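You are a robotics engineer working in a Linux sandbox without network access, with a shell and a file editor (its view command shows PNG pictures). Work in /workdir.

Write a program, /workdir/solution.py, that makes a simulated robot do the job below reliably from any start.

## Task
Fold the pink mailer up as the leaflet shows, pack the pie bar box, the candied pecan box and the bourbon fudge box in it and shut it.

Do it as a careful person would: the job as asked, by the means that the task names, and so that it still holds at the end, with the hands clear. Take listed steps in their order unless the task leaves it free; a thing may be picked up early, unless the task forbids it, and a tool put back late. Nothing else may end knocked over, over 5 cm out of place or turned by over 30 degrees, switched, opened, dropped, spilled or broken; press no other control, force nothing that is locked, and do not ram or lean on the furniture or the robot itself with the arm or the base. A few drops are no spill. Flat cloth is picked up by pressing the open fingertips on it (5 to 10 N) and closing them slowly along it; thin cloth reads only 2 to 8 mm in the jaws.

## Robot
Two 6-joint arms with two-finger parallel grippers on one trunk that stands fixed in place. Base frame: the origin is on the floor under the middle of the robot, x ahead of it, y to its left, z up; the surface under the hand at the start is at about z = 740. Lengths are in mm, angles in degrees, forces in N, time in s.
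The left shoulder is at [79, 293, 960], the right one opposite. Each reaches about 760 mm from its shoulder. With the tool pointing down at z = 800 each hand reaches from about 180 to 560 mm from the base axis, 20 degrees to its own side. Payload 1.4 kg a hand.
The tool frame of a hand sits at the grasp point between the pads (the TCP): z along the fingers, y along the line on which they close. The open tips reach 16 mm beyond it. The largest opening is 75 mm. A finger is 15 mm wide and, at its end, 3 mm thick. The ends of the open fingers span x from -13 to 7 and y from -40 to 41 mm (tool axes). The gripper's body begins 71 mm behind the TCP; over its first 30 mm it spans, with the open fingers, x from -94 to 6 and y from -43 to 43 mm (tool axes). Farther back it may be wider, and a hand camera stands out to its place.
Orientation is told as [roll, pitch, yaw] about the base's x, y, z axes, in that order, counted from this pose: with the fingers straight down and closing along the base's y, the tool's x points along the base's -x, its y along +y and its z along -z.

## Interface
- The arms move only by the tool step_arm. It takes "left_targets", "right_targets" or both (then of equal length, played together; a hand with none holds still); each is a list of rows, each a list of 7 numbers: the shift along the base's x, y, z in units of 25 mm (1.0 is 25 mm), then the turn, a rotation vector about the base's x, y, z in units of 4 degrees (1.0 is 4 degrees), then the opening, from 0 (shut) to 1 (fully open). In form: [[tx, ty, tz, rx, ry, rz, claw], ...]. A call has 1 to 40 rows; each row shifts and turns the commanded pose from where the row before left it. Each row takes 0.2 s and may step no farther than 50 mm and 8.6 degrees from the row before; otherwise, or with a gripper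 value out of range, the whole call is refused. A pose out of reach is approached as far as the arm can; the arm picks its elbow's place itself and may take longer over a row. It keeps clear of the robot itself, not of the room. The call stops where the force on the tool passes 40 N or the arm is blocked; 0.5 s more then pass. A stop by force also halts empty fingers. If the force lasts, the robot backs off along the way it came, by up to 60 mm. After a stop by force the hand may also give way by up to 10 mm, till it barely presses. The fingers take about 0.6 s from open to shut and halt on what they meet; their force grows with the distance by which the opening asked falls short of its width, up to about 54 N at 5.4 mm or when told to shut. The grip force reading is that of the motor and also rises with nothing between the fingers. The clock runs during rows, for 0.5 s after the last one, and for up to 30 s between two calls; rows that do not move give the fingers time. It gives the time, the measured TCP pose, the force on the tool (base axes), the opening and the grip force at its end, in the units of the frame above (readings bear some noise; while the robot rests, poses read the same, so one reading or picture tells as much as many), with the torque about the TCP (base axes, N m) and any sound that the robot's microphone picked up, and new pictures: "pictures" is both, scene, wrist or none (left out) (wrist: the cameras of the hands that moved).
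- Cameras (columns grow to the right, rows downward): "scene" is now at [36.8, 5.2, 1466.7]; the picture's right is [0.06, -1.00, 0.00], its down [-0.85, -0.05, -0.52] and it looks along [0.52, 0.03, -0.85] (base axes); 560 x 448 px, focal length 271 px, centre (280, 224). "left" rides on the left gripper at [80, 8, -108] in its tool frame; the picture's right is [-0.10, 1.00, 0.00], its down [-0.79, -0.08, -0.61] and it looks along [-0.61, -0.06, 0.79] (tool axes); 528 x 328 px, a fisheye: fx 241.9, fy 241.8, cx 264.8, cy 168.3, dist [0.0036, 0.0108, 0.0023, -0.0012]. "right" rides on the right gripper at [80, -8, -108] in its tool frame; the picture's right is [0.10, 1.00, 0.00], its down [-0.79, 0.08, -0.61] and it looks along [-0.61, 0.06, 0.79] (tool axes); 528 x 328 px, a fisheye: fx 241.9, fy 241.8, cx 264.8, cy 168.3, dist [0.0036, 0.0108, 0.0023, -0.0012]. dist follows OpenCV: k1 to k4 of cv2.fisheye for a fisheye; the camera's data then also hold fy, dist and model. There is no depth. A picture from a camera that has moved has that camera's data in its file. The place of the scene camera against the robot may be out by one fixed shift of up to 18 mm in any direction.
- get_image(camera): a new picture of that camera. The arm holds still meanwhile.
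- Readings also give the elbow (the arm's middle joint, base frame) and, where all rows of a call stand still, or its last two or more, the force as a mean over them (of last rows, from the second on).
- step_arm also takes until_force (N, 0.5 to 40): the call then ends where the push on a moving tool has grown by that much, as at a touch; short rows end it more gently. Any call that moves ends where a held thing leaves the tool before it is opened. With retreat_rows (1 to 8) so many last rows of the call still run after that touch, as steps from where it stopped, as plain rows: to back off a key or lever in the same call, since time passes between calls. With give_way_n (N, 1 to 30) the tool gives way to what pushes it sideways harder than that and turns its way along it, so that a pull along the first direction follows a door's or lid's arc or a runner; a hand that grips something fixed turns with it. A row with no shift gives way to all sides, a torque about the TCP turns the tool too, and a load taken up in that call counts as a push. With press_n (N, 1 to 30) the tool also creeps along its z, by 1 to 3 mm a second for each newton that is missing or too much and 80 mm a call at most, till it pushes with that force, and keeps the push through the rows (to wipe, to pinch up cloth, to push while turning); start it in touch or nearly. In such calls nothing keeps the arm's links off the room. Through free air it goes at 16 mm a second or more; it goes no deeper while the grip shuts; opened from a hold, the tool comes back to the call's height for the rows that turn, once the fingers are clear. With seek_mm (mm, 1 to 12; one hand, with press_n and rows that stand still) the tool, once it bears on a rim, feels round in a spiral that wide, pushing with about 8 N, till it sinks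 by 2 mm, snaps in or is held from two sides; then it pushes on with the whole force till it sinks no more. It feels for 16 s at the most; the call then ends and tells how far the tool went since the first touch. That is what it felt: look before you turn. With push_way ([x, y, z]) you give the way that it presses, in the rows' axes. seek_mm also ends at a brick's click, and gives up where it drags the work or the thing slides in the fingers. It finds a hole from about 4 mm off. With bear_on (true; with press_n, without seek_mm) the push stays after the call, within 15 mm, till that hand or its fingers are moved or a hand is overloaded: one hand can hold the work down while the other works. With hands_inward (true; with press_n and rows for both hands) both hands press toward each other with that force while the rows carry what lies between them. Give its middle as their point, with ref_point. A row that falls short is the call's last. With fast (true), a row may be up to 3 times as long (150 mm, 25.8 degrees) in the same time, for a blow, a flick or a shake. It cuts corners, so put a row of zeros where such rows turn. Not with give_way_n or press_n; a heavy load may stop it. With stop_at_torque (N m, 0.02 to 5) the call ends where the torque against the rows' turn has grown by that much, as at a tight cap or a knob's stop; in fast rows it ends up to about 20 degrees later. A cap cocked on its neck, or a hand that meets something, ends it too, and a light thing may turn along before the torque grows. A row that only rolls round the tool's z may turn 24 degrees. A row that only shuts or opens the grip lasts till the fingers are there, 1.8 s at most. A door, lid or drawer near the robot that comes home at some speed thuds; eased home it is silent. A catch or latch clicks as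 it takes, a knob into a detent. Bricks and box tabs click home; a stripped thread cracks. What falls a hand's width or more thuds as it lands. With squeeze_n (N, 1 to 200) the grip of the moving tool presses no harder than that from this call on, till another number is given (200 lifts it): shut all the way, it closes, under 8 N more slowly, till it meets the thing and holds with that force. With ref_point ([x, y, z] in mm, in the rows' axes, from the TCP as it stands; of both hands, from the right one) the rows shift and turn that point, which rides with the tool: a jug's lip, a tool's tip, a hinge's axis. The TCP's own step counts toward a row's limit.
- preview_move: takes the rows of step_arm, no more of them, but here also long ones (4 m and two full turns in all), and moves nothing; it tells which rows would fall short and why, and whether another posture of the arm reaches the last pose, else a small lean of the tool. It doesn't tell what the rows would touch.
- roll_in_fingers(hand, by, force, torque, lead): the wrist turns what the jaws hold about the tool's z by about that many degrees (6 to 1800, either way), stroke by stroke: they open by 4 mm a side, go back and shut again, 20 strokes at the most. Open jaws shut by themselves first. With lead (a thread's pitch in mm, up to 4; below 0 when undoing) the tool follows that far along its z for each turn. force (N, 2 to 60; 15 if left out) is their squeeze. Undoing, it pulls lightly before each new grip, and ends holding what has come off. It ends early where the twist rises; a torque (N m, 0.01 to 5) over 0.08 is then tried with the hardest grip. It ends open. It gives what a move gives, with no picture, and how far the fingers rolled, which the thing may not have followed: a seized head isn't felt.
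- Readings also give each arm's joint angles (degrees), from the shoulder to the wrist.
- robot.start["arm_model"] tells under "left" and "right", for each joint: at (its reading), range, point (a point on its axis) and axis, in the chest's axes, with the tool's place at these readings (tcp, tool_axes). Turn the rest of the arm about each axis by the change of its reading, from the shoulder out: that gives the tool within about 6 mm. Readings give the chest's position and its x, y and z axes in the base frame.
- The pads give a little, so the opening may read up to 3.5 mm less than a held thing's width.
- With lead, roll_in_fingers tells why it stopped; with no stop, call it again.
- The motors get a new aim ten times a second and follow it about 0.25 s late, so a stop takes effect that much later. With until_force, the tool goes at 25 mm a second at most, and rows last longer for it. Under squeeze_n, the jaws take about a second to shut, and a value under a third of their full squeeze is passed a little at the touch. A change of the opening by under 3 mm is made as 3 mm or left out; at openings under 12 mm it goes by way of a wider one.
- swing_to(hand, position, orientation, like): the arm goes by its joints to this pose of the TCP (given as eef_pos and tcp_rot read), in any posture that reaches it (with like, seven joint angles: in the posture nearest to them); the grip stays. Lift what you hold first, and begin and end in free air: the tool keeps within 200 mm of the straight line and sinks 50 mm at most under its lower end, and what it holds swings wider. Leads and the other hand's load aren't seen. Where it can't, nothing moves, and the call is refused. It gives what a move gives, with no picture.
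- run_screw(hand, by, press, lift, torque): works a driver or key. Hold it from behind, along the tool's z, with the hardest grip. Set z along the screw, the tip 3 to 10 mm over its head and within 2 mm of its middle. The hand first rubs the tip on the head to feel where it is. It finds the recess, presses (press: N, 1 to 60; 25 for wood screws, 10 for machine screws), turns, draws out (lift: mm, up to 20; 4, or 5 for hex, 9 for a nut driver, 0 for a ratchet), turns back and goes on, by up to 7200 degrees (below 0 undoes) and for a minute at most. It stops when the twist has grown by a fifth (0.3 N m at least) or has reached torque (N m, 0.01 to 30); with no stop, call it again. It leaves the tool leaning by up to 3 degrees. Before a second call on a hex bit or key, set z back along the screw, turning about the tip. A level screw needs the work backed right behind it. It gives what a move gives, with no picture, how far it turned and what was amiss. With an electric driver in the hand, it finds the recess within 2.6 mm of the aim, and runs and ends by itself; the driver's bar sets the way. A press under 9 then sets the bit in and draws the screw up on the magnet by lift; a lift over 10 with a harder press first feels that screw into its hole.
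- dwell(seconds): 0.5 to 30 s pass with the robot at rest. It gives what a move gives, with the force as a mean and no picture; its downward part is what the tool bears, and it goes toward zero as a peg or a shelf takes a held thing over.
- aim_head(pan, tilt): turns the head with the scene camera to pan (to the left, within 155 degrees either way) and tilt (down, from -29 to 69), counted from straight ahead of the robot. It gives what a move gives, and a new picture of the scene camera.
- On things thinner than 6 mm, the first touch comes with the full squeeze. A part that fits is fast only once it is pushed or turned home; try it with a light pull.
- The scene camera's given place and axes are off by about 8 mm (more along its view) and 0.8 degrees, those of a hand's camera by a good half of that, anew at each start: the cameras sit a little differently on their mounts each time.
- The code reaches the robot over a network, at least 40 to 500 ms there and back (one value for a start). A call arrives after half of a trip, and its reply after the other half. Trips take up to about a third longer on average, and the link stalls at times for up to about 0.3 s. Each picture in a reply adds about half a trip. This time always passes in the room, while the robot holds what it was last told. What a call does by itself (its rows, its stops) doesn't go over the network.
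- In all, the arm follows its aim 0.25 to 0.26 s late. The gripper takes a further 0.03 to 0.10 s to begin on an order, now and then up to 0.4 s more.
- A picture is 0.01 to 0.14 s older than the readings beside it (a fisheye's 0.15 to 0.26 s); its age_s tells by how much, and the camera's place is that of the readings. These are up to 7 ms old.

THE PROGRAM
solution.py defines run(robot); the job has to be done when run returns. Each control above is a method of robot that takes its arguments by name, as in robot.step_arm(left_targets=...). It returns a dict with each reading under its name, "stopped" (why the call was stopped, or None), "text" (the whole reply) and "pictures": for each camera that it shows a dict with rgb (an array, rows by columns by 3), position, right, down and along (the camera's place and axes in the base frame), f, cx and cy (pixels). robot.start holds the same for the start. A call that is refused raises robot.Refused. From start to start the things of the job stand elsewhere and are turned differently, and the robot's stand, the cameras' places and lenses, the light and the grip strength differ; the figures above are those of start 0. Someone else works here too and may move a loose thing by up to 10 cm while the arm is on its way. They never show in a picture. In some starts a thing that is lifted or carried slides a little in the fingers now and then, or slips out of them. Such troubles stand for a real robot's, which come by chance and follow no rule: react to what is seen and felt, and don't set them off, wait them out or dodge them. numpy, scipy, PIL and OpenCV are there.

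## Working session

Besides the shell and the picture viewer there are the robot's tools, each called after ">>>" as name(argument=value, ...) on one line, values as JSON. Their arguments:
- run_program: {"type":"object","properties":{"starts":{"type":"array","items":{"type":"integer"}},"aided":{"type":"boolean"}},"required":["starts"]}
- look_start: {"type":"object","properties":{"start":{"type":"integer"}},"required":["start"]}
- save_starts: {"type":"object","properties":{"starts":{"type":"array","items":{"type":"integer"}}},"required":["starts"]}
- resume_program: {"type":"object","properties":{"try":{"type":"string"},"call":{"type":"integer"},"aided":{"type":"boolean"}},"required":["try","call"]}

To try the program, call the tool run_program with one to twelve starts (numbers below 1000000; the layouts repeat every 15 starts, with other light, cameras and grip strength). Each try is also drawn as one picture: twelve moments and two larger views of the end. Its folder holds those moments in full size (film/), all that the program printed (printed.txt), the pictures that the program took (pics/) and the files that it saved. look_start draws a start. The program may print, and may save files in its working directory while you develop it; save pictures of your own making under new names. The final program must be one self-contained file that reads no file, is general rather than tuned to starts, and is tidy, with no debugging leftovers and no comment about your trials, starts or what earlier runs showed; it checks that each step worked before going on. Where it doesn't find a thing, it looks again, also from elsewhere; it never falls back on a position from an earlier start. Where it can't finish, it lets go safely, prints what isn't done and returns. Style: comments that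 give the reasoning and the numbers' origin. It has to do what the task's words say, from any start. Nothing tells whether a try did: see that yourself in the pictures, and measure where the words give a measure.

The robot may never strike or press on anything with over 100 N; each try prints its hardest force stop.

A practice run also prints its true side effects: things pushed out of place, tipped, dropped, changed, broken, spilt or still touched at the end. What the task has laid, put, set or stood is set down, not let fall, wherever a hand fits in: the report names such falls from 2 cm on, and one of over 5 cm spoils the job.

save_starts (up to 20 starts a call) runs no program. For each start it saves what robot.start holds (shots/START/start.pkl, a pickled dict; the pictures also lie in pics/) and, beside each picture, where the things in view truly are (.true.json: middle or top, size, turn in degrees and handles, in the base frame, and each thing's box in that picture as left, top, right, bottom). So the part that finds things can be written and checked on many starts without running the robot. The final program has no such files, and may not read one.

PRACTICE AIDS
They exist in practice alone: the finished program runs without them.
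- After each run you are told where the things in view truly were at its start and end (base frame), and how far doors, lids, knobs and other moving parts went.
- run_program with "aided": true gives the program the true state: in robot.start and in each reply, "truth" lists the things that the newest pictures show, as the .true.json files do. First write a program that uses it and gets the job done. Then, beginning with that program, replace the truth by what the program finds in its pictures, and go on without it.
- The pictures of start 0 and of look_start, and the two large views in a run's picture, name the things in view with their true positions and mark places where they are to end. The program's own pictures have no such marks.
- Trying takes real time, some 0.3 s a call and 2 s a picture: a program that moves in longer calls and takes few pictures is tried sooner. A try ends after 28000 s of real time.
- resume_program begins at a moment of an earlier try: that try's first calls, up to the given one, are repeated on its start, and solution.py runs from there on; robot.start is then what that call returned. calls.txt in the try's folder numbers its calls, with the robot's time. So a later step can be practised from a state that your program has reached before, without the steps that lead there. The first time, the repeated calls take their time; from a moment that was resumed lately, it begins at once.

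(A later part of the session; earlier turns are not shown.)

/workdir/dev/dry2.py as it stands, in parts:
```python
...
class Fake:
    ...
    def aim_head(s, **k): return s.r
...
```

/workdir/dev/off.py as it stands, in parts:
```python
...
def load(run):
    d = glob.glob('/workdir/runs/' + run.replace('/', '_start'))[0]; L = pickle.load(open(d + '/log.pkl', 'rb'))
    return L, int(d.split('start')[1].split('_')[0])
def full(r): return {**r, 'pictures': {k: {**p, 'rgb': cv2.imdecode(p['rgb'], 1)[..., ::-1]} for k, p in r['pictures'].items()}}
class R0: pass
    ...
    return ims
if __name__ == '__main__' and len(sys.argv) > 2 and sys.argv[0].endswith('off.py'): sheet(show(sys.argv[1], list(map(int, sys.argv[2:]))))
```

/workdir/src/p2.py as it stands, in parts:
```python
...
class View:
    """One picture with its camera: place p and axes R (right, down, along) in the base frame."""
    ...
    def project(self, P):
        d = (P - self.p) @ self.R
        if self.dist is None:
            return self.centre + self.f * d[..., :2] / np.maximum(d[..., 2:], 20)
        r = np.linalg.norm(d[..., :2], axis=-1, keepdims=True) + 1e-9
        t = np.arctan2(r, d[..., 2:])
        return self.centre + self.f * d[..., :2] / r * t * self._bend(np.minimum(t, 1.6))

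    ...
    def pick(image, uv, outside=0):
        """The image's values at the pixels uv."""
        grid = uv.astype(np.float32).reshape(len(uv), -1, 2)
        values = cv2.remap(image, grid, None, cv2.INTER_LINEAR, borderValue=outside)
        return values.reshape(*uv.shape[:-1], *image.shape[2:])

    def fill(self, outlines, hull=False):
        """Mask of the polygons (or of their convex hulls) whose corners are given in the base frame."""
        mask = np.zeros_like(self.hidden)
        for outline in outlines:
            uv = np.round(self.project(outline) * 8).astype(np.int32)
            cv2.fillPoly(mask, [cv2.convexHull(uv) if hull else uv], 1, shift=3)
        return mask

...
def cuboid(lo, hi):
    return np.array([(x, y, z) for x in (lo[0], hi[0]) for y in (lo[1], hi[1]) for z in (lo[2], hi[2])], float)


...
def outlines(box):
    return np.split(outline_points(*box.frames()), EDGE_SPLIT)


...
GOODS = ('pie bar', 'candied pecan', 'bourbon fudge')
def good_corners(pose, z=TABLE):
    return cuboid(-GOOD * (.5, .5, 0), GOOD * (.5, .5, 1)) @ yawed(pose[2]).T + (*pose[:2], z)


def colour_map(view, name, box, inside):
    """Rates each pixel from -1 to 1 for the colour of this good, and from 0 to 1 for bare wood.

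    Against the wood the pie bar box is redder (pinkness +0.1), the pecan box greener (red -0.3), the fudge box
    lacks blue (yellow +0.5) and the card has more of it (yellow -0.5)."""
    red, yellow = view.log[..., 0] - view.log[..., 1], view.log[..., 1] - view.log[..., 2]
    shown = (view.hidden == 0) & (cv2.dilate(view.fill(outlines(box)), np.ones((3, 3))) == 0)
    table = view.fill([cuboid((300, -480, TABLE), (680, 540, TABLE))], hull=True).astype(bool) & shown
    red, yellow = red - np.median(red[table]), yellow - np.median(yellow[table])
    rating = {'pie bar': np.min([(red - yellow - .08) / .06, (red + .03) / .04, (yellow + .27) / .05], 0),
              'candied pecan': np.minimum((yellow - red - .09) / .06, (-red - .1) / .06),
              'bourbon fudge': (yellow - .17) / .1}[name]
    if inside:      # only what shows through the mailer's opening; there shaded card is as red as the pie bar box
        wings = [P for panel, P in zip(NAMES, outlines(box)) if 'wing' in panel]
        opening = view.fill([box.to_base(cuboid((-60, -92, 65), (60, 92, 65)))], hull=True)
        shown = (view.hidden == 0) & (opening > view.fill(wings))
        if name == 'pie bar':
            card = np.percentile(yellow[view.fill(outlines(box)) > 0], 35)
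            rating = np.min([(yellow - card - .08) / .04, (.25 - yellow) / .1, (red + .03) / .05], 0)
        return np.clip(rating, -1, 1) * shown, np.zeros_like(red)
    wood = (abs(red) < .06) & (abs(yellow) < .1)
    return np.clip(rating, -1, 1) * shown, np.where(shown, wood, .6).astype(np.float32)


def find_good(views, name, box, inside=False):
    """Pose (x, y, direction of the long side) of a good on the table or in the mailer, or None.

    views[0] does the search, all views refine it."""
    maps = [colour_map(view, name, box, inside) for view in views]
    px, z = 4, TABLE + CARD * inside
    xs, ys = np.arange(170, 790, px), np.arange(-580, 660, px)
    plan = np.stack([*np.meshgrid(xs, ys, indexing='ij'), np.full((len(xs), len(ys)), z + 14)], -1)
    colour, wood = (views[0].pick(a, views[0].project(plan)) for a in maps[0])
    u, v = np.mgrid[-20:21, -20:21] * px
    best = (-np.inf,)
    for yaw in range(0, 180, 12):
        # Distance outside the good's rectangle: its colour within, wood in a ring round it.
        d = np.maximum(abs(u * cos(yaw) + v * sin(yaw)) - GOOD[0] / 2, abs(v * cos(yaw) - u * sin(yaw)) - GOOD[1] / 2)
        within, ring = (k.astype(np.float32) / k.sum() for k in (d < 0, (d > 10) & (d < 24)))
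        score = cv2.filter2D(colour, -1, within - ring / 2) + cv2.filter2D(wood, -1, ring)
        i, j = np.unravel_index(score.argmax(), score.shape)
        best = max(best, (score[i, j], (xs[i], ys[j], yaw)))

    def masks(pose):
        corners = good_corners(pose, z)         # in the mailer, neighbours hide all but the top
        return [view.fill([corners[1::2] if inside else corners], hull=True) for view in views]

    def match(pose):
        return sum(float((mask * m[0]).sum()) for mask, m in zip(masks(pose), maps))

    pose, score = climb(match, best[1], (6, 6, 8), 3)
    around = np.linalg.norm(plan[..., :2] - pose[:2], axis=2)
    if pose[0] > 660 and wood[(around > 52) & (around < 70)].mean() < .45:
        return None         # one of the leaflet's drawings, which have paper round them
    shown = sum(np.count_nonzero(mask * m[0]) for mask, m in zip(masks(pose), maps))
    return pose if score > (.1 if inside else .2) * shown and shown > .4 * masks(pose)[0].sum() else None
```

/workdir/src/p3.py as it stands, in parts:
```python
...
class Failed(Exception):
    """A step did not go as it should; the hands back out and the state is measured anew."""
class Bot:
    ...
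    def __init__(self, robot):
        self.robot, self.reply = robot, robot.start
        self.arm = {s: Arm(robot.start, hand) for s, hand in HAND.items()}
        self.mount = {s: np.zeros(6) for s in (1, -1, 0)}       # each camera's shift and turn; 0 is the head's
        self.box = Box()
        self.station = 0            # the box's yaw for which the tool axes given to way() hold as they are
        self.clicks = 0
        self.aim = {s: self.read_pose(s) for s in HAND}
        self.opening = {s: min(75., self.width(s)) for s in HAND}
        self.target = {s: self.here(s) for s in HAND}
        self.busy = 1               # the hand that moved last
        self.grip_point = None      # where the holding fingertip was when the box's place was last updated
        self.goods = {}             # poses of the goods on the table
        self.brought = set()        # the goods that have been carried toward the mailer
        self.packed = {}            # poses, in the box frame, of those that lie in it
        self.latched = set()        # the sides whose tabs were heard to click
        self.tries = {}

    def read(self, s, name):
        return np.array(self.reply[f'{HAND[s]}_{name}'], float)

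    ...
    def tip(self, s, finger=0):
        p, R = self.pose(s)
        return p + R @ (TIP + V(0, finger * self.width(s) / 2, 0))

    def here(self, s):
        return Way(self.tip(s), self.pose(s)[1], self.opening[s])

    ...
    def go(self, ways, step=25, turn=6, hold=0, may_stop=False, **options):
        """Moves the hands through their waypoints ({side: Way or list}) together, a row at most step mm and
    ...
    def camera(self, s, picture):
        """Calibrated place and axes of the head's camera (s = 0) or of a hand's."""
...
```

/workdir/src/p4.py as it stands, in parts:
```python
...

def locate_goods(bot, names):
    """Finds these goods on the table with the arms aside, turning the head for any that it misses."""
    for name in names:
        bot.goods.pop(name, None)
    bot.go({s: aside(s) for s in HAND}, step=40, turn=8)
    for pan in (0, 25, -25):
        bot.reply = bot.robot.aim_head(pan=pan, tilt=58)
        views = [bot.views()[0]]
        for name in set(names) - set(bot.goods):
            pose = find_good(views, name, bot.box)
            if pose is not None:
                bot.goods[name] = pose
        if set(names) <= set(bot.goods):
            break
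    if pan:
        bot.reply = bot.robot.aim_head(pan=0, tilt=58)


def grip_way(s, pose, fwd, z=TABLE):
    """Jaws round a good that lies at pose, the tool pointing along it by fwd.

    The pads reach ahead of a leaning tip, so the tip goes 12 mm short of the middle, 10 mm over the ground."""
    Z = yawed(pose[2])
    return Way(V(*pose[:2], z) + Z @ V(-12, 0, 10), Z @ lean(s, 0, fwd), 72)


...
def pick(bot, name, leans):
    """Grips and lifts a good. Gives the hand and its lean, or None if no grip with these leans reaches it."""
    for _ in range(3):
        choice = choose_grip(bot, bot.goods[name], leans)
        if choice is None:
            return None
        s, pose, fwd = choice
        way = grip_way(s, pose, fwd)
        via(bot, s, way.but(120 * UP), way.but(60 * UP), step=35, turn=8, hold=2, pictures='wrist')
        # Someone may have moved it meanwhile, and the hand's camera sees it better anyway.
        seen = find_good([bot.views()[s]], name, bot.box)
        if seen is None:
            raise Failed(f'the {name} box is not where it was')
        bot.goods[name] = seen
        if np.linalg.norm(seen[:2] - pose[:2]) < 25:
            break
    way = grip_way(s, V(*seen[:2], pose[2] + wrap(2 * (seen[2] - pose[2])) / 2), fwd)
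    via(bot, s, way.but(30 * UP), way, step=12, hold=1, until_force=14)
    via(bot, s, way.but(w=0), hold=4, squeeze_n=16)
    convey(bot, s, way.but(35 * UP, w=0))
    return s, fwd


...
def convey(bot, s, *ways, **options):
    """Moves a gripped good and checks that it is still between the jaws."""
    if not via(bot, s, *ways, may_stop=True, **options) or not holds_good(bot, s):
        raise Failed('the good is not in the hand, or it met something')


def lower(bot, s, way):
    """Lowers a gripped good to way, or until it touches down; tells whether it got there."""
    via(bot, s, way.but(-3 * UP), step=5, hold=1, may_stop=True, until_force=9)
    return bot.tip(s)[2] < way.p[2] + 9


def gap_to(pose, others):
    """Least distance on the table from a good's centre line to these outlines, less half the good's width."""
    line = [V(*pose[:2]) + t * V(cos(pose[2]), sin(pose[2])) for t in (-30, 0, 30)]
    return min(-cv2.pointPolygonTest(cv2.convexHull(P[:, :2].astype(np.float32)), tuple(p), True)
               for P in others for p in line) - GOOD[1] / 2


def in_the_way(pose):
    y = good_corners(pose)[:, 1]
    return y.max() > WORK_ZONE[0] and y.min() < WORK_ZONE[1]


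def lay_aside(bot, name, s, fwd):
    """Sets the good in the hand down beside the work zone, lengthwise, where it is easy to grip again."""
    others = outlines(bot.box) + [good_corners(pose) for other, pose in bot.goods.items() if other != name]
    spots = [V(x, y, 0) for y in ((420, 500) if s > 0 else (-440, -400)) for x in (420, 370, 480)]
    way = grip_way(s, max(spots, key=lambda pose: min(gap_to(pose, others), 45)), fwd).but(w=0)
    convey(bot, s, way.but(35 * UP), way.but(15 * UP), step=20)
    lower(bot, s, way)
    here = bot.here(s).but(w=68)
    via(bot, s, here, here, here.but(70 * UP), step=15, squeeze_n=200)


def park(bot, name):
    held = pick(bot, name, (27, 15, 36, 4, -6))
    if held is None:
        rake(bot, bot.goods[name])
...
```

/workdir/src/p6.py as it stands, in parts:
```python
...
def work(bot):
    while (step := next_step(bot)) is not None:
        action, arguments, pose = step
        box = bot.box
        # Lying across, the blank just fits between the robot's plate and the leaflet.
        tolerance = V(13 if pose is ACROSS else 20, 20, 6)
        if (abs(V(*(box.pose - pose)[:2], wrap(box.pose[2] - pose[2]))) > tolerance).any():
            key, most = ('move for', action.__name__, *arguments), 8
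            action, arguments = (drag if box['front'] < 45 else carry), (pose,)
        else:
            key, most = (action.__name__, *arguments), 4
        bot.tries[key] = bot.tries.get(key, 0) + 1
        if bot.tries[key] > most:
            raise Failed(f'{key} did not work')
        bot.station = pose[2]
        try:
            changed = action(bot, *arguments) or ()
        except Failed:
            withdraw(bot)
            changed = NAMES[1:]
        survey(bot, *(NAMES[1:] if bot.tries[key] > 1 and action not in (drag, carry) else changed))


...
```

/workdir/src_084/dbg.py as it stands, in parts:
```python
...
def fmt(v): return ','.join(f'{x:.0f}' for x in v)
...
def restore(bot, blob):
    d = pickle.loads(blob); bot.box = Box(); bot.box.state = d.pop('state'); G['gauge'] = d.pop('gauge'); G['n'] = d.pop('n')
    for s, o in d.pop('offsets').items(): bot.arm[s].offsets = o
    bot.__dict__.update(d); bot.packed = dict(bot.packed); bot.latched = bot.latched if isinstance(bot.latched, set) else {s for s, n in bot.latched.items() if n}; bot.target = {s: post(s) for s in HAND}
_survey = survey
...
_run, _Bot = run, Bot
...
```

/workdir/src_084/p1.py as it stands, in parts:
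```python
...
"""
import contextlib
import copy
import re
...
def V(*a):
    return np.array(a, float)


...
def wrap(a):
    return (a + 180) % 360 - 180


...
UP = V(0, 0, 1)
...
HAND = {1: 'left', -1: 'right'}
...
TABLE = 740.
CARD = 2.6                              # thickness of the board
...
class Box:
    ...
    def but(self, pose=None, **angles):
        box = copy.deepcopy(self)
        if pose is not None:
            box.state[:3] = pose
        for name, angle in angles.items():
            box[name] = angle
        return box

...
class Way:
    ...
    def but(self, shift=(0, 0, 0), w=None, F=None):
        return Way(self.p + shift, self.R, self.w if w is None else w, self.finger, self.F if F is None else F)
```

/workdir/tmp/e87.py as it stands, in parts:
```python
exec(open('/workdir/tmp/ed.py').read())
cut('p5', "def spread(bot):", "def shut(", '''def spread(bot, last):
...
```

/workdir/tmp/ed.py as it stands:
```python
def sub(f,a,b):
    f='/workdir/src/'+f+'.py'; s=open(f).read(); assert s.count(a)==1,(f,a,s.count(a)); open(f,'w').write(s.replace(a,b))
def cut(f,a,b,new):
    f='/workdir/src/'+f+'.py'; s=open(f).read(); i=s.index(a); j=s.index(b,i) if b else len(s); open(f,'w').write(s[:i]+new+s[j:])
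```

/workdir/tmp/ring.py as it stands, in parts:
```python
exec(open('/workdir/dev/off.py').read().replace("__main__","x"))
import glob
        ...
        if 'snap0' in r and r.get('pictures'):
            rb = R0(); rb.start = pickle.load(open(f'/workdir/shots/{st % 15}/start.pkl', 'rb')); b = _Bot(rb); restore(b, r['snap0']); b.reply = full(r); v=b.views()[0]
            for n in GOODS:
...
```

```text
truly, at the start (base frame, mm): pink mailer middle [428.0, -13.0, 741.0], turned -130.0 degrees; pie bar box middle [386.0, 239.0, 750.0], turned -38.0 degrees; pink mailer inside top [431.0, -16.0, 743.0], turned -130.0 degrees; candied pecan box middle [382.0, 495.0, 750.0], turned 92.0 degrees; bourbon fudge box middle [528.0, -297.0, 750.0], turned 78.0 degrees; pink mailer left front ear middle [437.0, 146.0, 741.0], turned to -0.0 degrees (shut 90.0, open 0.0); pink mailer left inner wall middle [558.0, 144.0, 741.0], turned to 0.0 degrees (shut 90.0, open 0.0); pink mailer left wall top middle [536.0, 118.0, 741.0], turned to 0.0 degrees (shut 90.0, open 0.0); pink mailer left outer wall middle [514.0, 91.0, 741.0], turned to 0.0 degrees (shut 90.0, open 0.0); pink mailer front wall middle [355.0, 48.0, 741.0], turned to 0.0 degrees (shut 90.0, open 0.0); pink mailer right inner wall middle [298.0, -171.0, 741.0], turned to 0.0 degrees (shut 90.0, open 0.0); pink mailer right wall top middle [320.0, -144.0, 741.0], turned to 0.0 degrees (shut 90.0, open 0.0); pink mailer right back ear middle [419.0, -172.0, 741.0], turned to 0.0 degrees (shut 90.0, open 0.0); pink mailer left back ear middle [583.0, 26.0, 741.0], turned to 0.0 degrees (shut 90.0, open 0.0); pink mailer right lid wing middle [502.0, -224.0, 741.0], turned to 0.0 degrees (shut 90.0, open 0.0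); pink mailer right outer wall middle [342.0, -117.0, 741.0], turned to 0.0 degrees (shut 90.0, open 0.0)
truly, at the end (base frame, mm): pink mailer front wall middle [393.0, 104.0, 773.0], turned to 89.1 degrees (shut 90.0, open 0.0); pink mailer tuck flap middle [394.0, 101.0, 775.0], turned to 90.3 degrees (shut 90.0, open 0.0); pink mailer lid middle [400.0, 40.0, 804.0], turned to 89.4 degrees (shut 90.0, open 0.0); pink mailer left wall top middle [499.0, 50.0, 805.0], turned to 84.0 degrees (shut 90.0, open 0.0); pink mailer right wall top middle [300.0, 30.0, 805.0], turned to 82.5 degrees (shut 90.0, open 0.0); pink mailer back wall middle [406.0, -23.0, 773.0], turned to 91.2 degrees (shut 90.0, open 0.0); pink mailer right lid wing middle [310.0, 32.0, 780.0], turned to 95.2 degrees (shut 90.0, open 0.0); pink mailer left inner wall middle [495.0, 49.0, 774.0], turned to 95.3 degrees (shut 90.0, open 0.0); pink mailer left outer wall middle [503.0, 50.0, 773.0], turned to 89.6 degrees (shut 90.0, open 0.0); pink mailer right inner wall middle [304.0, 31.0, 774.0], turned to 96.8 degrees (shut 90.0, open 0.0); pink mailer right outer wall middle [297.0, 30.0, 773.0], turned to 89.6 degrees (shut 90.0, open 0.0)
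truly, parts that move: pink mailer left front ear turns from 90 (shut) to 0 (open) degrees: -0 at the start, -68.2 to 165.3 on the way, 89.6 at the end; pink mailer left inner wall turns from 90 (shut) to 0 (open) degrees: 0 at the start, -0.1 to 109.7 on the way, 95.3 at the end; pink mailer left wall top turns from 90 (shut) to 0 (open) degrees: 0 at the start, -0.1 to 99.7 on the way, 84 at the end; pink mailer left outer wall turns from 90 (shut) to 0 (open) degrees: 0 at the start, 0 to 90.4 on the way, 89.6 at the end; pink mailer front wall turns from 90 (shut) to 0 (open) degrees: 0 at the start, 0 to 159 on the way, 89.1 at the end; pink mailer right inner wall turns from 90 (shut) to 0 (open) degrees: 0 at the start, 0 to 110.2 on the way, 96.8 at the end; pink mailer right wall top turns from 90 (shut) to 0 (open) degrees: 0 at the start, 0 to 99.2 on the way, 82.5 at the end; pink mailer right back ear turns from 90 (shut) to 0 (open) degrees: 0 at the start, -37 to 157.3 on the way, 89.9 at the end
  ! 23 lower:962 stopped in row 5 (right hand): the force on the tool changed by as much as was asked; the commanded 
  ! 32 lower:962 stopped in row 5 (left hand): the force on the tool changed by as much as was asked; the commanded p
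  ! 287 lower:962 stopped in row 8 (left hand): the force on the tool changed by as much as was asked; the commanded p
  ! 297 lower:962 stopped in row 8 (left hand): the force on the tool changed by as much as was asked; the commanded p
  ! 311 lower:962 stopped in row 8 (right hand): the force on the tool changed by as much as was asked; the commanded

start 28: the program ran to its end; ended at 1070 s after 328 calls; force stops 1, the hardest at 40 N; side effects: none; picture: runs/087_start28/film.png
truly, at the start (base frame, mm): pink mailer middle [452.0, 54.0, 741.0], turned -124.0 degrees; pie bar box middle [409.0, 417.0, 750.0], turned 73.0 degrees; pink mailer inside top [456.0, 51.0, 743.0], turned -124.0 degrees; candied pecan box middle [692.0, 342.0, 750.0], turned 9.0 degrees; bourbon fudge box middle [503.0, -201.0, 750.0], turned 48.0 degrees; pink mailer left front ear middle [446.0, 213.0, 741.0], turned to -0.0 degrees (shut 90.0, open 0.0); pink mailer front wall middle [373.0, 107.0, 741.0], turned to 0.0 degrees (shut 90.0, open 0.0); pink mailer left outer wall middle [528.0, 165.0, 741.0], turned to 0.0 degrees (shut 90.0, open 0.0); pink mailer left wall top middle [548.0, 194.0, 741.0], turned to 0.0 degrees (shut 90.0, open 0.0); pink mailer left inner wall middle [567.0, 223.0, 741.0], turned to 0.0 degrees (shut 90.0, open 0.0); pink mailer right front ear middle [302.0, 0.0, 741.0], turned to -0.0 degrees (shut 90.0, open 0.0); pink mailer right inner wall middle [338.0, -115.0, 741.0], turned to 0.0 degrees (shut 90.0, open 0.0); pink mailer right lid wing middle [545.0, -149.0, 741.0], turned to 0.0 degrees (shut 90.0, open 0.0); pink mailer right back ear middle [458.0, -106.0, 741.0], turned to 0.0 degrees (shut 90.0, open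 0.0); pink mailer left back ear middle [602.0, 107.0, 741.0], turned to 0.0 degrees (shut 90.0, open 0.0); pink mailer right wall top middle [357.0, -87.0, 741.0], turned to 0.0 degrees (shut 90.0, open 0.0)
truly, at the end (base frame, mm): pink mailer middle [393.0, 1.0, 741.0], turned -93.0 degrees; pie bar box middle [409.0, 417.0, 750.0], turned 73.0 degrees; pink mailer inside top [397.0, 1.0, 743.0], turned -93.0 degrees; candied pecan box middle [420.0, 422.0, 770.0], turned 91.0 degrees; bourbon fudge box middle [432.0, -434.0, 750.0], turned 91.0 degrees; pink mailer right lid wing middle [461.0, -92.0, 872.0], turned to 94.8 degrees (shut 90.0, open 0.0); pink mailer left lid wing middle [471.0, 87.0, 872.0], turned to 95.3 degrees (shut 90.0, open 0.0); pink mailer right wall top middle [388.0, -99.0, 805.0], turned to 83.9 degrees (shut 90.0, open 0.0); pink mailer left wall top middle [398.0, 102.0, 805.0], turned to 84.0 degrees (shut 90.0, open 0.0); pink mailer right outer wall middle [387.0, -102.0, 773.0], turned to 89.6 degrees (shut 90.0, open 0.0); pink mailer right inner wall middle [388.0, -95.0, 774.0], turned to 95.4 degrees (shut 90.0, open 0.0); pink mailer left outer wall middle [399.0, 105.0, 773.0], turned to 89.6 degrees (shut 90.0, open 0.0); pink mailer left inner wall middle [398.0, 98.0, 774.0], turned to 95.3 degrees (shut 90.0, open 0.0); pink mailer tuck flap middle [506.0, -5.0, 943.0], turned to 43.2 degrees (shut 90.0, open 0.0); pink mailer lid middle [486.0, -4.0, 860.0], turned to -25.9 degrees (shut 90.0, open 0.0); pink mailer back wall middle [457.0, -2.0, 773.0], turned to 89.1 degrees (shut 90.0, open 0.0)
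truly, parts that move: pink mailer left front ear turns from 90 (shut) to 0 (open) degrees: -0 at the start, -70.8 to 165.5 on the way, 89.6 at the end; pink mailer front wall turns from 90 (shut) to 0 (open) degrees: 0 at the start, 0 to 159.5 on the way, 90 at the end; pink mailer left outer wall turns from 90 (shut) to 0 (open) degrees: 0 at the start, -0.1 to 90.4 on the way, 89.6 at the end; pink mailer left wall top turns from 90 (shut) to 0 (open) degrees: 0 at the start, -0.1 to 99.4 on the way, 84 at the end; pink mailer left inner wall turns from 90 (shut) to 0 (open) degrees: 0 at the start, -0.1 to 107.7 on the way, 95.3 at the end; pink mailer right front ear turns from 90 (shut) to 0 (open) degrees: -0 at the start, -70.8 to 166.2 on the way, 89.6 at the end; pink mailer right inner wall turns from 90 (shut) to 0 (open) degrees: 0 at the start, 0 to 105.5 on the way, 95.4 at the end; pink mailer right lid wing turns from 90 (shut) to 0 (open) degrees: 0 at the start, -0.3 to 172 on the way, 94.8 at the end
ower:962 stopped in row 5 (right hand): the force on the tool changed by as much as was asked; the commanded 
  ! 44 rake:922 right hand out of reach, approached as far as the arm can: row 24 (row 24: the arm is stretched; sho
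  ! 45 rake:924 right hand out of reach, approached as far as the arm can: row 1 (row 1: the arm is stretched; short
  ! 48 rake:922 right hand out of reach, approached as far as the arm can: row 24 (row 24: the arm is stretched; sho
  ! 49 rake:924 right hand out of reach, approached as far as the arm can: row 1 (row 1: the arm is stretched; short
  ! 52 rake:922 right hand out of reach, approached as far as the arm can: row 24 (row 24: the arm is stretched; sho
  ! 53 rake:924 right hand out of reach, approached as far as the arm can: row 1 (row 1: the arm is stretched; short
  ! 56 rake:922 right hand out of reach, approached as far as the arm can: row 24 (row 24: the arm is stretched; sho
  ! 57 rake:924 right hand out of reach, approached as far as the arm can: row 1 (row 1: the arm is stretched; short
  ! 60 rake:922 right hand out of reach, approached as far as the arm can: row 24 (row 24: the arm is stretched; sho
  ! 61 rake:924 right hand out of reach, approached as far as the arm can: row 1 (row 1: the arm is stretched; short
  ! 113 raise_walls:1275 stopped in row 20 (right hand): the force on the tool passed its limit at 40 N (the readings are fro
  FAILED 113 raise_walls FAILED stopped in row 20 (right hand): the force on the tool passed its limit
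  ! 308 rake:922 right hand out of reach, approached as far as the arm can: row 24 (row 24: the arm is stretched; sho
  ! 309 rake:924 right hand out of reach, approached as far as the arm can: row 1 (row 1: the arm is stretched; short
  ! 314 rake:922 right hand out of reach, approached as far as the arm can: row 24 (row 24: the arm is stretched; sho
  ! 315 rake:924 right hand out of reach, approached as far as the arm can: row 1 (row 1: the arm is stretched; short
  ! 320 rake:922 right hand out of reach, approached as far as the arm can: row 24 (row 24: the arm is stretched; sho
  ! 321 rake:924 right hand out of reach, approached as far as the arm can: row 1 (row 1: the arm is stretched; short
  ! 325 rake:922 right hand out of reach, approached as far as the arm can: row 24 (row 24: the arm is stretched; sho
  ! 326 rake:924 right hand out of reach, approached as far as the arm can: row 1 (row 1: the arm is stretched; short
Not finished: ('pack', 'pie bar') did not work
```

```bash
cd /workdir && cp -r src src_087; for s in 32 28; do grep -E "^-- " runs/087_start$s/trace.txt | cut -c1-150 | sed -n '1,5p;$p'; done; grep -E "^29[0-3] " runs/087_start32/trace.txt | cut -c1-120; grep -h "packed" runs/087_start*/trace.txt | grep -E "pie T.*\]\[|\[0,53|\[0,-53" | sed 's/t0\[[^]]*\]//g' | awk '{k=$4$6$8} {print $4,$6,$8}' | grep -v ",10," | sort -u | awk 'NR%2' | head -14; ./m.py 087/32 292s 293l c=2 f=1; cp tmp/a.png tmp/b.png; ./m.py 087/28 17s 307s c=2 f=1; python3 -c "
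import cv2,numpy as np
a=cv2.imread('tmp/b.png');b=cv2.imread('tmp/a.png');w=max(a.shape[1],b.shape[1])
cv2.imwrite('tmp/a.png',np.vstack([np.pad(x,((0,0),(0,w-x.shape[1]),(0,0))) for x in (a,b)]))"
```

```text
-- 17 goods pie [303,239,158]e[5,-2,-2] can [450,276,59]e[4,-1,-2] bou [601,-368,38]e[5,0,-2]
-- 26 goods pie [303,239,158]e[5,-2,-2] can [450,276,59]e[4,-1,-2] bou [420,-435,2]e[5,1,2]
-- 35 goods pie [302,239,160]e[4,-2,0] can [422,419,4]e[6,-1,3] bou [420,-435,2]e[5,1,2]
-- 44 goods pie [373,497,0]e[6,-2,-1] can [422,419,4]e[6,-1,3] bou [423,-435,0]e[8,1,0]
-- 292 goods pie [373,494,0]e[6,-5,-1] can [422,419,4]e[6,-1,3] bou [421,-436,4]e[6,-0,4]
-- 314 goods pie [373,494,0]e[6,-5,-1] can [422,419,4]e[6,-1,3] bou [421,-436,4]e[6,-0,4]
-- 17 goods pie [410,408,160]e[2,-9,-3] can [686,332,104]e[-6,-10,5] bou [497,-204,136]e[-6,-3,-2]
-- 21 goods pie [410,408,160]e[2,-9,-3] can [560,326,92]e[-4,-8,-5] bou [497,-204,136]e[-6,-3,-2]
-- 25 goods pie [804,-143,88]e[395,-560,-75] can [504,324,92]e[-0,-7,-2] bou [497,-204,136]e[-6,-3,-2]
-- 34 goods pie [804,-143,88]e[395,-560,-75] can [430,427,0]e[10,5,-1] bou [497,-204,136]e[-6,-3,-2]
-- 43 goods pie [804,-143,88]e[395,-560,-75] can [430,427,0]e[10,5,-1] bou [424,-436,0]e[-8,-2,-1]
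-- 324 goods pie [804,-147,88]e[395,-564,-75] can [430,427,0]e[10,5,-1] bou [421,-436,0]e[-11,-2,-1]
290 survey:831 l[-26,254,220]F[-1,-0,-1]w0 r[22,-252,220]F[-3,-0,-1]w0 M[385,-1,-5] ba89 li-25 tu44 Lwi95 Lou90 Lto84 Li
290 scan M[392,-2,-5] li-28 tu48
290 scan M[390,0,-5] li-28 tu48
291 locate_goods:867 l[-181,527,212]F[-2,-4,-2]w0 r[-86,-549,211]F[-3,4,-2]w0
292 locate_goods:869 M[385,-1,-5] 
293 pick:935 l[-74,491,71]F[0,0,1]w72 M[385,-1,-5] Lwi95 Lou90 Lto84 Lin95
T[-0,53,13,-3] T[-2,-54,13,2] T[2,1,13,0]
T[-0,56,13,-4] T[-0,-52,13,3] T[0,2,13,0]
T[-1,53,13,-4] T[1,-54,13,2] T[-3,-1,13,-2]
T[-1,54,13,-3] T[-2,-54,13,2] T[1,2,13,0]
T[-1,55,13,-3] T[-0,-53,13,2] T[2,1,13,0]
T[-1,56,13,-4] T[0,-53,13,3] T[0,3,13,0]
T[-3,52,13,-2] T[1,-57,13,3] T[3,-3,13,1]
T[-4,52,13,-2] T[1,-57,13,3] T[3,-3,13,1]
T[0,52,13,-4] T[1,-54,13,3] T[-0,-2,13,0]
T[0,54,13,-3] T[-1,-54,13,2] T[3,1,13,0]
T[1,51,13,-3] T[2,-56,13,4] T[0,-3,13,0]
T[1,52,13,-3] T[2,-54,13,3] T[0,-1,13,0]
T[1,52,13,-3] T[3,-55,13,4] T[1,-3,13,0]
T[1,53,13,-5] T[4,-54,13,3] T[3,1,13,-1]
```

View /workdir/tmp/a.png

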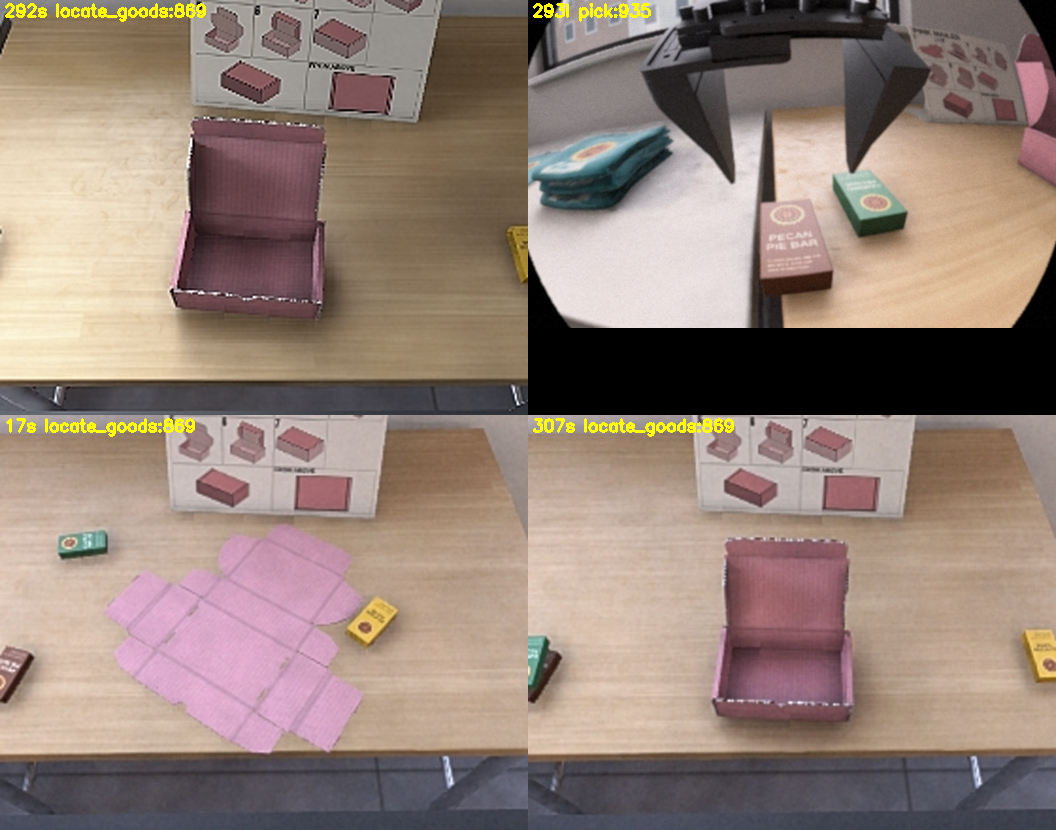

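```bash
cd /workdir && ./mk "" && cat > tmp/tab.py <<'P'
exec(open('/workdir/dev/off.py').read().replace("__main__","x"))
T=[]
for st in range(15):
    S=pickle.load(open(f'/workdir/shots/{st}/start.pkl','rb')); rb=R0(); rb.start=S; b=_Bot(rb); pic=S['pictures']['scene']; v=View(pic,*b.camera(0,pic))
    xs,ys=np.arange(1150,150,-6.),np.arange(850,-850,-6.); plan=np.stack([*np.meshgrid(xs,ys,indexing='ij'),np.full((len(xs),len(ys)),TABLE)],-1)
    im=v.pick(np.ascontiguousarray(pic['rgb'][...,::-1]),v.project(plan)).copy()
    for y in (600,500,-500,-600): im[::3,int((850-y)/6)]=(255,0,0) if abs(y)==500 else (0,0,255)
    cv2.putText(im,str(st),(3,160),0,.5,(0,255,255)); T.append(im)
T.append(0*im); cv2.imwrite('/workdir/tmp/a.png',np.vstack([np.hstack(T[i:i+4]) for i in range(0,16,4)]))
P
python3 tmp/tab.py
```

```text
(no output)
```

View /workdir/tmp/a.png

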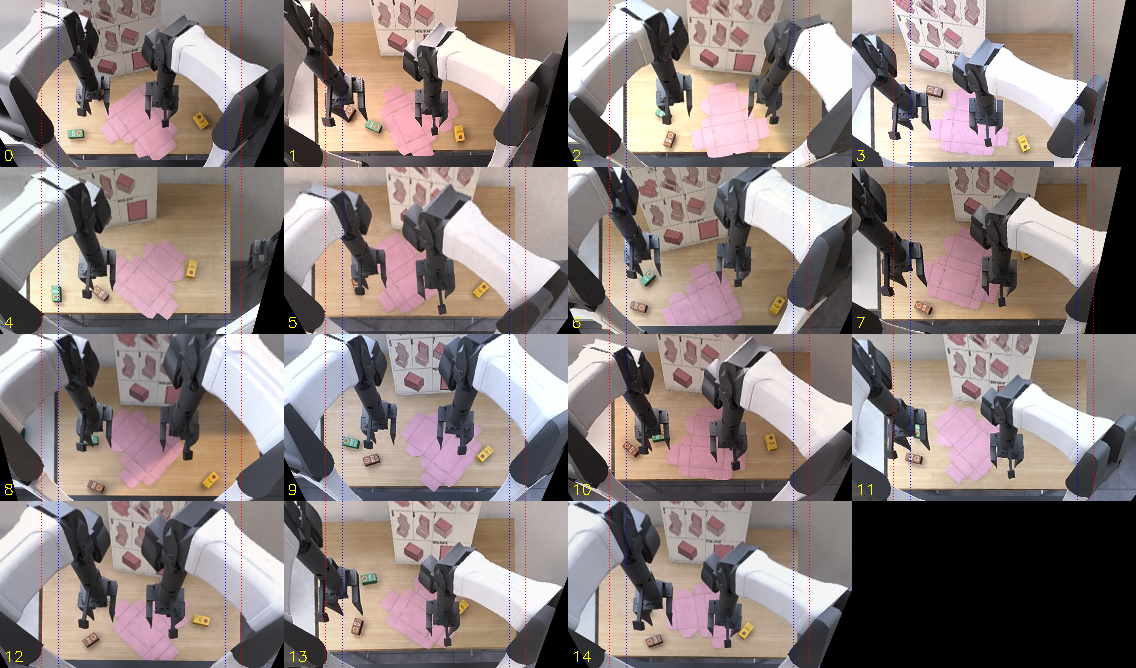

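```bash
cd /workdir && head -24 src/p1.py && cat > tmp/e88.py <<'P'
exec(open('/workdir/tmp/ed.py').read())
sub('p2', "    table = view.fill([cuboid((300, -480, TABLE), (680, 540, TABLE))], hull=True).astype(bool) & shown\n",
 "    table = view.fill([cuboid((300, -430, TABLE), (650, 430, TABLE))], hull=True).astype(bool) & shown\n")
cut('p2', "def find_good(", "    u, v = np.mgrid", '''def find_good(views, name, box, inside=False):
    """Pose (x, y, direction of the long side) of a good on the table or in the mailer, or None."""
    maps = [colour_map(view, name, box, inside) for view in views]
    px, z = 4, TABLE + CARD * inside
    xs, ys = np.arange(130, 820, px), np.arange(-660, 700, px)
    plan = np.stack([*np.meshgrid(xs, ys, indexing='ij'), np.full((len(xs), len(ys)), z + 14)], -1)
    colour, wood = zip(*[[view.pick(a, view.project(plan)) for a in pair] for view, pair in zip(views, maps)])
    colour, wood = sum(colour) / np.maximum(1, np.count_nonzero(colour, axis=0), dtype=np.float32), np.max(wood, 0)
''')
sub('p2', "        i, j = np.unravel_index(score.argmax(), score.shape)\n", "        i, j = np.unravel_index(score[xs < 730].argmax(), score.shape)      # no hand reaches farther\n")
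sub('p2', "    return pose if score > (.1 if inside else .2) * shown and shown > .4 * masks(pose)[0].sum() else None", "    return pose if score > (.1 if inside else .2) * shown and shown > .4 * max(map(np.sum, masks(pose))) else None")
cut('p4', "def locate_goods(", "def grip_way(", '''def locate_goods(bot, names):
    """Finds these goods on the table with the head's camera; it looks again, farther round and with the arms
    elsewhere, for any that it misses."""
    for name in names:
        bot.goods.pop(name, None)
    for place, pan, tilt in ((aside, 22, 58), (post, 40, 52), (aside, 45, 64)):
        bot.go({s: place(s) for s in HAND}, step=40, turn=8)
        views = []
        for aim in ((pan, tilt), (-pan, tilt), (0, 58)):
            bot.reply = bot.robot.aim_head(pan=aim[0], tilt=aim[1])
            views.append(bot.views()[0])
        for name in names:
            if name not in bot.goods and (pose := find_good(views, name, bot.box)) is not None:
                bot.goods[name] = pose
        if set(names) <= set(bot.goods):
            return


''')
sub('p4', '''        if seen is None:
            raise Failed(f'the {name} box is not where it was')
''', '''        if seen is None:
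            bot.tries['see', name] += 1
            if bot.tries['see', name] % 2:
                raise Failed(f'the {name} box is not where it was')
            seen = pose         # the head's camera has just found it here again
''')
cut('p4', "def gap_to(", "def in_the_way(", '''def room_at(spot, others):
    """Least distance from these outlines to the middle third of a good that lies lengthwise at spot."""
    return min(-cv2.pointPolygonTest(cv2.convexHull(P[:, :2].astype(np.float32)), (spot[0] + x, spot[1]), True)
               for P in others for x in (-15, 0, 15))


''')
cut('p4', "def lay_aside(", "    here = bot.here(s).but(w=68)", '''def lay_aside(bot, name, s, fwd):
    """Sets the good in the hand down beside the work zone, lengthwise, with room for the open jaws (58 mm).

    The table's sides may be as near as y = 490."""
    others = outlines(bot.box) + [good_corners(pose) for other, pose in bot.goods.items() if other != name]
    spots = [V(x, s * y, 0) for y in (415, 440, 392) for x in (380, 500, 410, 440, 470, 530, 560, 350)]
    for _ in range(3):
        spot = max(spots, key=lambda spot: min(room_at(spot, others), 58))
        way = grip_way(s, spot, fwd).but(w=0)
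        convey(bot, s, bot.here(s).but(max(0, TABLE + 45 - bot.tip(s)[2]) * UP), way.but(35 * UP), way.but(27 * UP), step=20)
        if lower(bot, s, way):
            break
        others.append(good_corners(spot))
''')
sub('p3', "        self.tries = {}\n", "        self.tries = collections.Counter()\n")
sub('p6', "bot.tries[key] = bot.tries.get(key, 0) + 1", "bot.tries[key] += 1")
sub('p1', "import contextlib\n", "import collections\nimport contextlib\n")
sub('dbg', "bot.packed = dict(bot.packed);", "bot.packed = dict(bot.packed); bot.tries = collections.Counter(bot.tries);")
P
python3 tmp/e88.py; ./mk ""; cat > tmp/gd.py <<'P'
exec(open('/workdir/dev/off.py').read().replace("__main__","x"))
import glob
from multiprocessing import Pool
cv2.setNumThreads(1)
def one(run):
    L, st = load(run); o=[]; E=[]
    for i,r in enumerate(L):
        if r['tag'].startswith('pick') and r.get('pictures'):
            snap=[x['snap0'] for x in L[:i] if 'snap0' in x][-1]
            rb = R0(); rb.start = pickle.load(open(f'/workdir/shots/{st % 15}/start.pkl', 'rb')); b = _Bot(rb); restore(b, snap); b.reply = full(r); (s,v),=b.views().items()
            n=min(GOODS,key=lambda n:np.linalg.norm(b.tip(s)[:2]-r['T'][n+' box']['centre'][:2]) if n+' box' in r['T'] else 999); t=r['T'][n+' box']
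            p=find_good([v],n,b.box)
            if p is None: o.append(f"{r['n']}{n[:3]}NONE"); continue
            e=V(*(p[:2]-t['centre'][:2]),wrap(2*(p[2]-t['yaw']-90))/2); E.append(e)
            if abs(e).max()>10: o.append(f"{r['n']}{n[:3]}{fmt(e)}")
    return run,o,E
R=Pool(2).map(one,[d[5:].replace('_start','/') for d in sorted(glob.glob('runs/08[2347]_start*'))])
for run,o,E in R:
    if o: print(run,*o)
E=np.array(sum((r[2] for r in R),[])); print(len(E),E.mean(0).round(1),E.std(0).round(1))
P
export OMP_NUM_THREADS=1; python3 tmp/gd.py; sed -n '/^== 9[0-9].*crease_front/,/^== 1[23].*raise/p' runs/087_start28/trace.txt | grep -v scan | cut -c1-170 | head; grep -E "^(10[0-9]|11[0-9]) |^== 1[0-4]" runs/087_start28/trace.txt | grep -v scan | cut -c1-150
```

```text
"""Fold a flat roll-end mailer, pack three small boxes in it and shut it.

Plan
  1. Find the flat blank and use its known outline to calibrate both arms and all three cameras.
  2. Put the goods out of the way, then fold in the leaflet's order: front and back walls, ears,
     side walls with their inner walls and tabs, lid wings.
  3. Pack the goods side by side and shut the lid with wings and tuck flap inside.
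After every step both hands withdraw and the three cameras measure the mailer's place and all its
creases. The next step is chosen from that measurement, so a step that failed is simply done again.

Units: mm, degrees, N. "Box frame": origin under the middle of the mailer's floor, X toward the lid,
Y to its left, Z up from the table. A side s is +1 for left and -1 for right.
"""
import contextlib
import copy
import re

import cv2
import numpy as np
from scipy.spatial.transform import Rotation

# ------------------------------------------------------------------------------------- geometry


082/13 297bou-14,-8,-1
082/14 18pie-22,3,2 281pie-26,8,1 291can-24,12,1
082/7 268can8,32,-3
083/1 18can-16,7,3 303pie-15,8,1 314can-16,6,0
083/11 18bou-14,-12,0
083/20 281pie-12,8,1 291can-12,12,1
083/29 18pie-22,3,1 288pie-24,7,1 298can-23,11,1
083/3 18pie-2,12,1
083/6 18bou-18,-1,-1
084/11 18bou-14,-12,0 290bou-14,-8,-1 306bou-13,-8,-2 322bou-14,-8,-2 338bou-13,-8,-1
084/3 18pie-2,12,2
084/6 18bou-16,-1,0 341bou-14,-1,-1
087/15 27pie-16,14,2 260pie-21,12,1 270can-22,10,1
087/18 18pie-4,13,1
087/26 18bou-13,-11,0 306bou-14,-8,-1
087/35 267pie-10,7,1 278can-10,12,1
087/44 18pie-22,3,1 284pie-28,9,1 294can-25,13,0 309bou-5,11,2
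147 [-4.2  2.3  0.1] [8.2 6.  1.2]
100 hold:1135 l[-85,-11,28]F[-1,-1,2]w0
101 hold:1136 l[-88,-13,4]F[0,-3,1]w0
102 hold:1138 l[-92,-13,2]F[3,3,9]w0
103 crease_front:1246 r[248,-16,7]F[4,2,-2]w0
104 crease_front:1247 r[65,-15,204]F[3,-1,-3]w0
105 crease_front:1249 r[330,-16,100]F[-0,-0,-1]w0
106 crease_front:1251 l[-92,-17,52]F[-0,1,-2]w0
107 survey:831 l[-218,-32,220]F[-1,2,1]w0 r[295,-22,220]F[0,-0,-1]w0 M[417,43,-90] fr16 li6 tu54
== 107 crease_front M[417,43,-90] fr16 li6 tu54 | m0.93 e[-1,1,0]
108 raise_walls:1272 l[-137,23,69]F[0,-1,1]w44 r[63,-18,70]F[2,-4,1]w0
109 hold:1135 r[12,-8,25]F[1,-3,3]w0
110 hold:1136 r[12,-9,5]F[2,-2,6]w0
111 hold:1138 r[14,-11,2]F[-2,2,14]w0
112 raise_walls:1274 l[-103,22,26]F[-0,3,-1]w44
113 raise_walls:1275 l[-26,23,50]F[-1,-0,1]w0 r[11,-9,7]F[2,-0,2]w0 stopped in row 20 (right hand): the force on the tool passed its limit at 40 N (th
114 withdraw:850 l[-28,24,48]F[-1,3,-1]w8
115 withdraw:851 l[-101,6,127]F[0,0,-1]w8
116 withdraw:855 l[-216,-26,220]F[0,0,0]w0
117 withdraw:850 r[8,-9,9]F[-0,-1,4]w8
118 withdraw:851 r[90,-31,79]F[-2,2,-2]w8
119 withdraw:854 r[93,-50,244]F[-1,-0,-2]w0
== 123 raise_walls FAILED M[417,26,-91] fr65 li7 tu54 | m0.91 e[-1,1,0]
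== 139 raise_walls M[418,37,-90] fr95 ba90 tu43 Lfe-38 Lbe-19 Rfe-38 Rbe-19 | m0.93 e[-2,1,0]
== 147 carry[] M[436,13,-14] fr95 ba90 tu44 Lfe-38 Lbe-19 Rfe-38 Rbe-19 | m0.94 e[-1,1,-0]
```

>>> save_starts(starts=[101,102,103,104,105,106,107,108,109,110,111,112,113,114,115,116,117,118,119,120])

```text
shots/101: start.pkl, pics/000_scene.true.json, pics/000_right.true.json, pics/000_left.true.json
shots/102: start.pkl, pics/000_scene.true.json, pics/000_right.true.json, pics/000_left.true.json
shots/103: start.pkl, pics/000_scene.true.json, pics/000_right.true.json, pics/000_left.true.json
shots/104: start.pkl, pics/000_scene.true.json, pics/000_right.true.json, pics/000_left.true.json
shots/105: start.pkl, pics/000_scene.true.json, pics/000_right.true.json, pics/000_left.true.json
shots/106: start.pkl, pics/000_scene.true.json, pics/000_right.true.json, pics/000_left.true.json
shots/107: start.pkl, pics/000_scene.true.json, pics/000_right.true.json, pics/000_left.true.json
shots/108: start.pkl, pics/000_scene.true.json, pics/000_right.true.json, pics/000_left.true.json
shots/109: start.pkl, pics/000_scene.true.json, pics/000_right.true.json, pics/000_left.true.json
shots/110: start.pkl, pics/000_scene.true.json, pics/000_right.true.json, pics/000_left.true.json
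shots/111: start.pkl, pics/000_scene.true.json, pics/000_right.true.json, pics/000_left.true.json
shots/112: start.pkl, pics/000_scene.true.json, pics/000_right.true.json, pics/000_left.true.json
shots/113: start.pkl, pics/000_scene.true.json, pics/000_right.true.json, pics/000_left.true.json
shots/114: start.pkl, pics/000_scene.true.json, pics/000_right.true.json, pics/000_left.true.json
shots/115: start.pkl, pics/000_scene.true.json, pics/000_right.true.json, pics/000_left.true.json
shots/116: start.pkl, pics/000_scene.true.json, pics/000_right.true.json, pics/000_left.true.json
shots/117: start.pkl, pics/000_scene.true.json, pics/000_right.true.json, pics/000_left.true.json
shots/118: start.pkl, pics/000_scene.true.json, pics/000_right.true.json, pics/000_left.true.json
shots/119: start.pkl, pics/000_scene.true.json, pics/000_right.true.json, pics/000_left.true.json
shots/120: start.pkl, pics/000_scene.true.json, pics/000_right.true.json, pics/000_left.true.json
```

>>> save_starts(starts=[121,122,123,124,125,126,127,128,129,130,131,132,133,134,135,136,137,138,139,140])

```text
shots/121: start.pkl, pics/000_scene.true.json, pics/000_right.true.json, pics/000_left.true.json
shots/122: start.pkl, pics/000_scene.true.json, pics/000_right.true.json, pics/000_left.true.json
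shots/123: start.pkl, pics/000_scene.true.json, pics/000_right.true.json, pics/000_left.true.json
shots/124: start.pkl, pics/000_scene.true.json, pics/000_right.true.json, pics/000_left.true.json
shots/125: start.pkl, pics/000_scene.true.json, pics/000_right.true.json, pics/000_left.true.json
shots/126: start.pkl, pics/000_scene.true.json, pics/000_right.true.json, pics/000_left.true.json
shots/127: start.pkl, pics/000_scene.true.json, pics/000_right.true.json, pics/000_left.true.json
shots/128: start.pkl, pics/000_scene.true.json, pics/000_right.true.json, pics/000_left.true.json
shots/129: start.pkl, pics/000_scene.true.json, pics/000_right.true.json, pics/000_left.true.json
shots/130: start.pkl, pics/000_scene.true.json, pics/000_right.true.json, pics/000_left.true.json
shots/131: start.pkl, pics/000_scene.true.json, pics/000_right.true.json, pics/000_left.true.json
shots/132: start.pkl, pics/000_scene.true.json, pics/000_right.true.json, pics/000_left.true.json
shots/133: start.pkl, pics/000_scene.true.json, pics/000_right.true.json, pics/000_left.true.json
shots/134: start.pkl, pics/000_scene.true.json, pics/000_right.true.json, pics/000_left.true.json
shots/135: start.pkl, pics/000_scene.true.json, pics/000_right.true.json, pics/000_left.true.json
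shots/136: start.pkl, pics/000_scene.true.json, pics/000_right.true.json, pics/000_left.true.json
shots/137: start.pkl, pics/000_scene.true.json, pics/000_right.true.json, pics/000_left.true.json
shots/138: start.pkl, pics/000_scene.true.json, pics/000_right.true.json, pics/000_left.true.json
shots/139: start.pkl, pics/000_scene.true.json, pics/000_right.true.json, pics/000_left.true.json
shots/140: start.pkl, pics/000_scene.true.json, pics/000_right.true.json, pics/000_left.true.json
```

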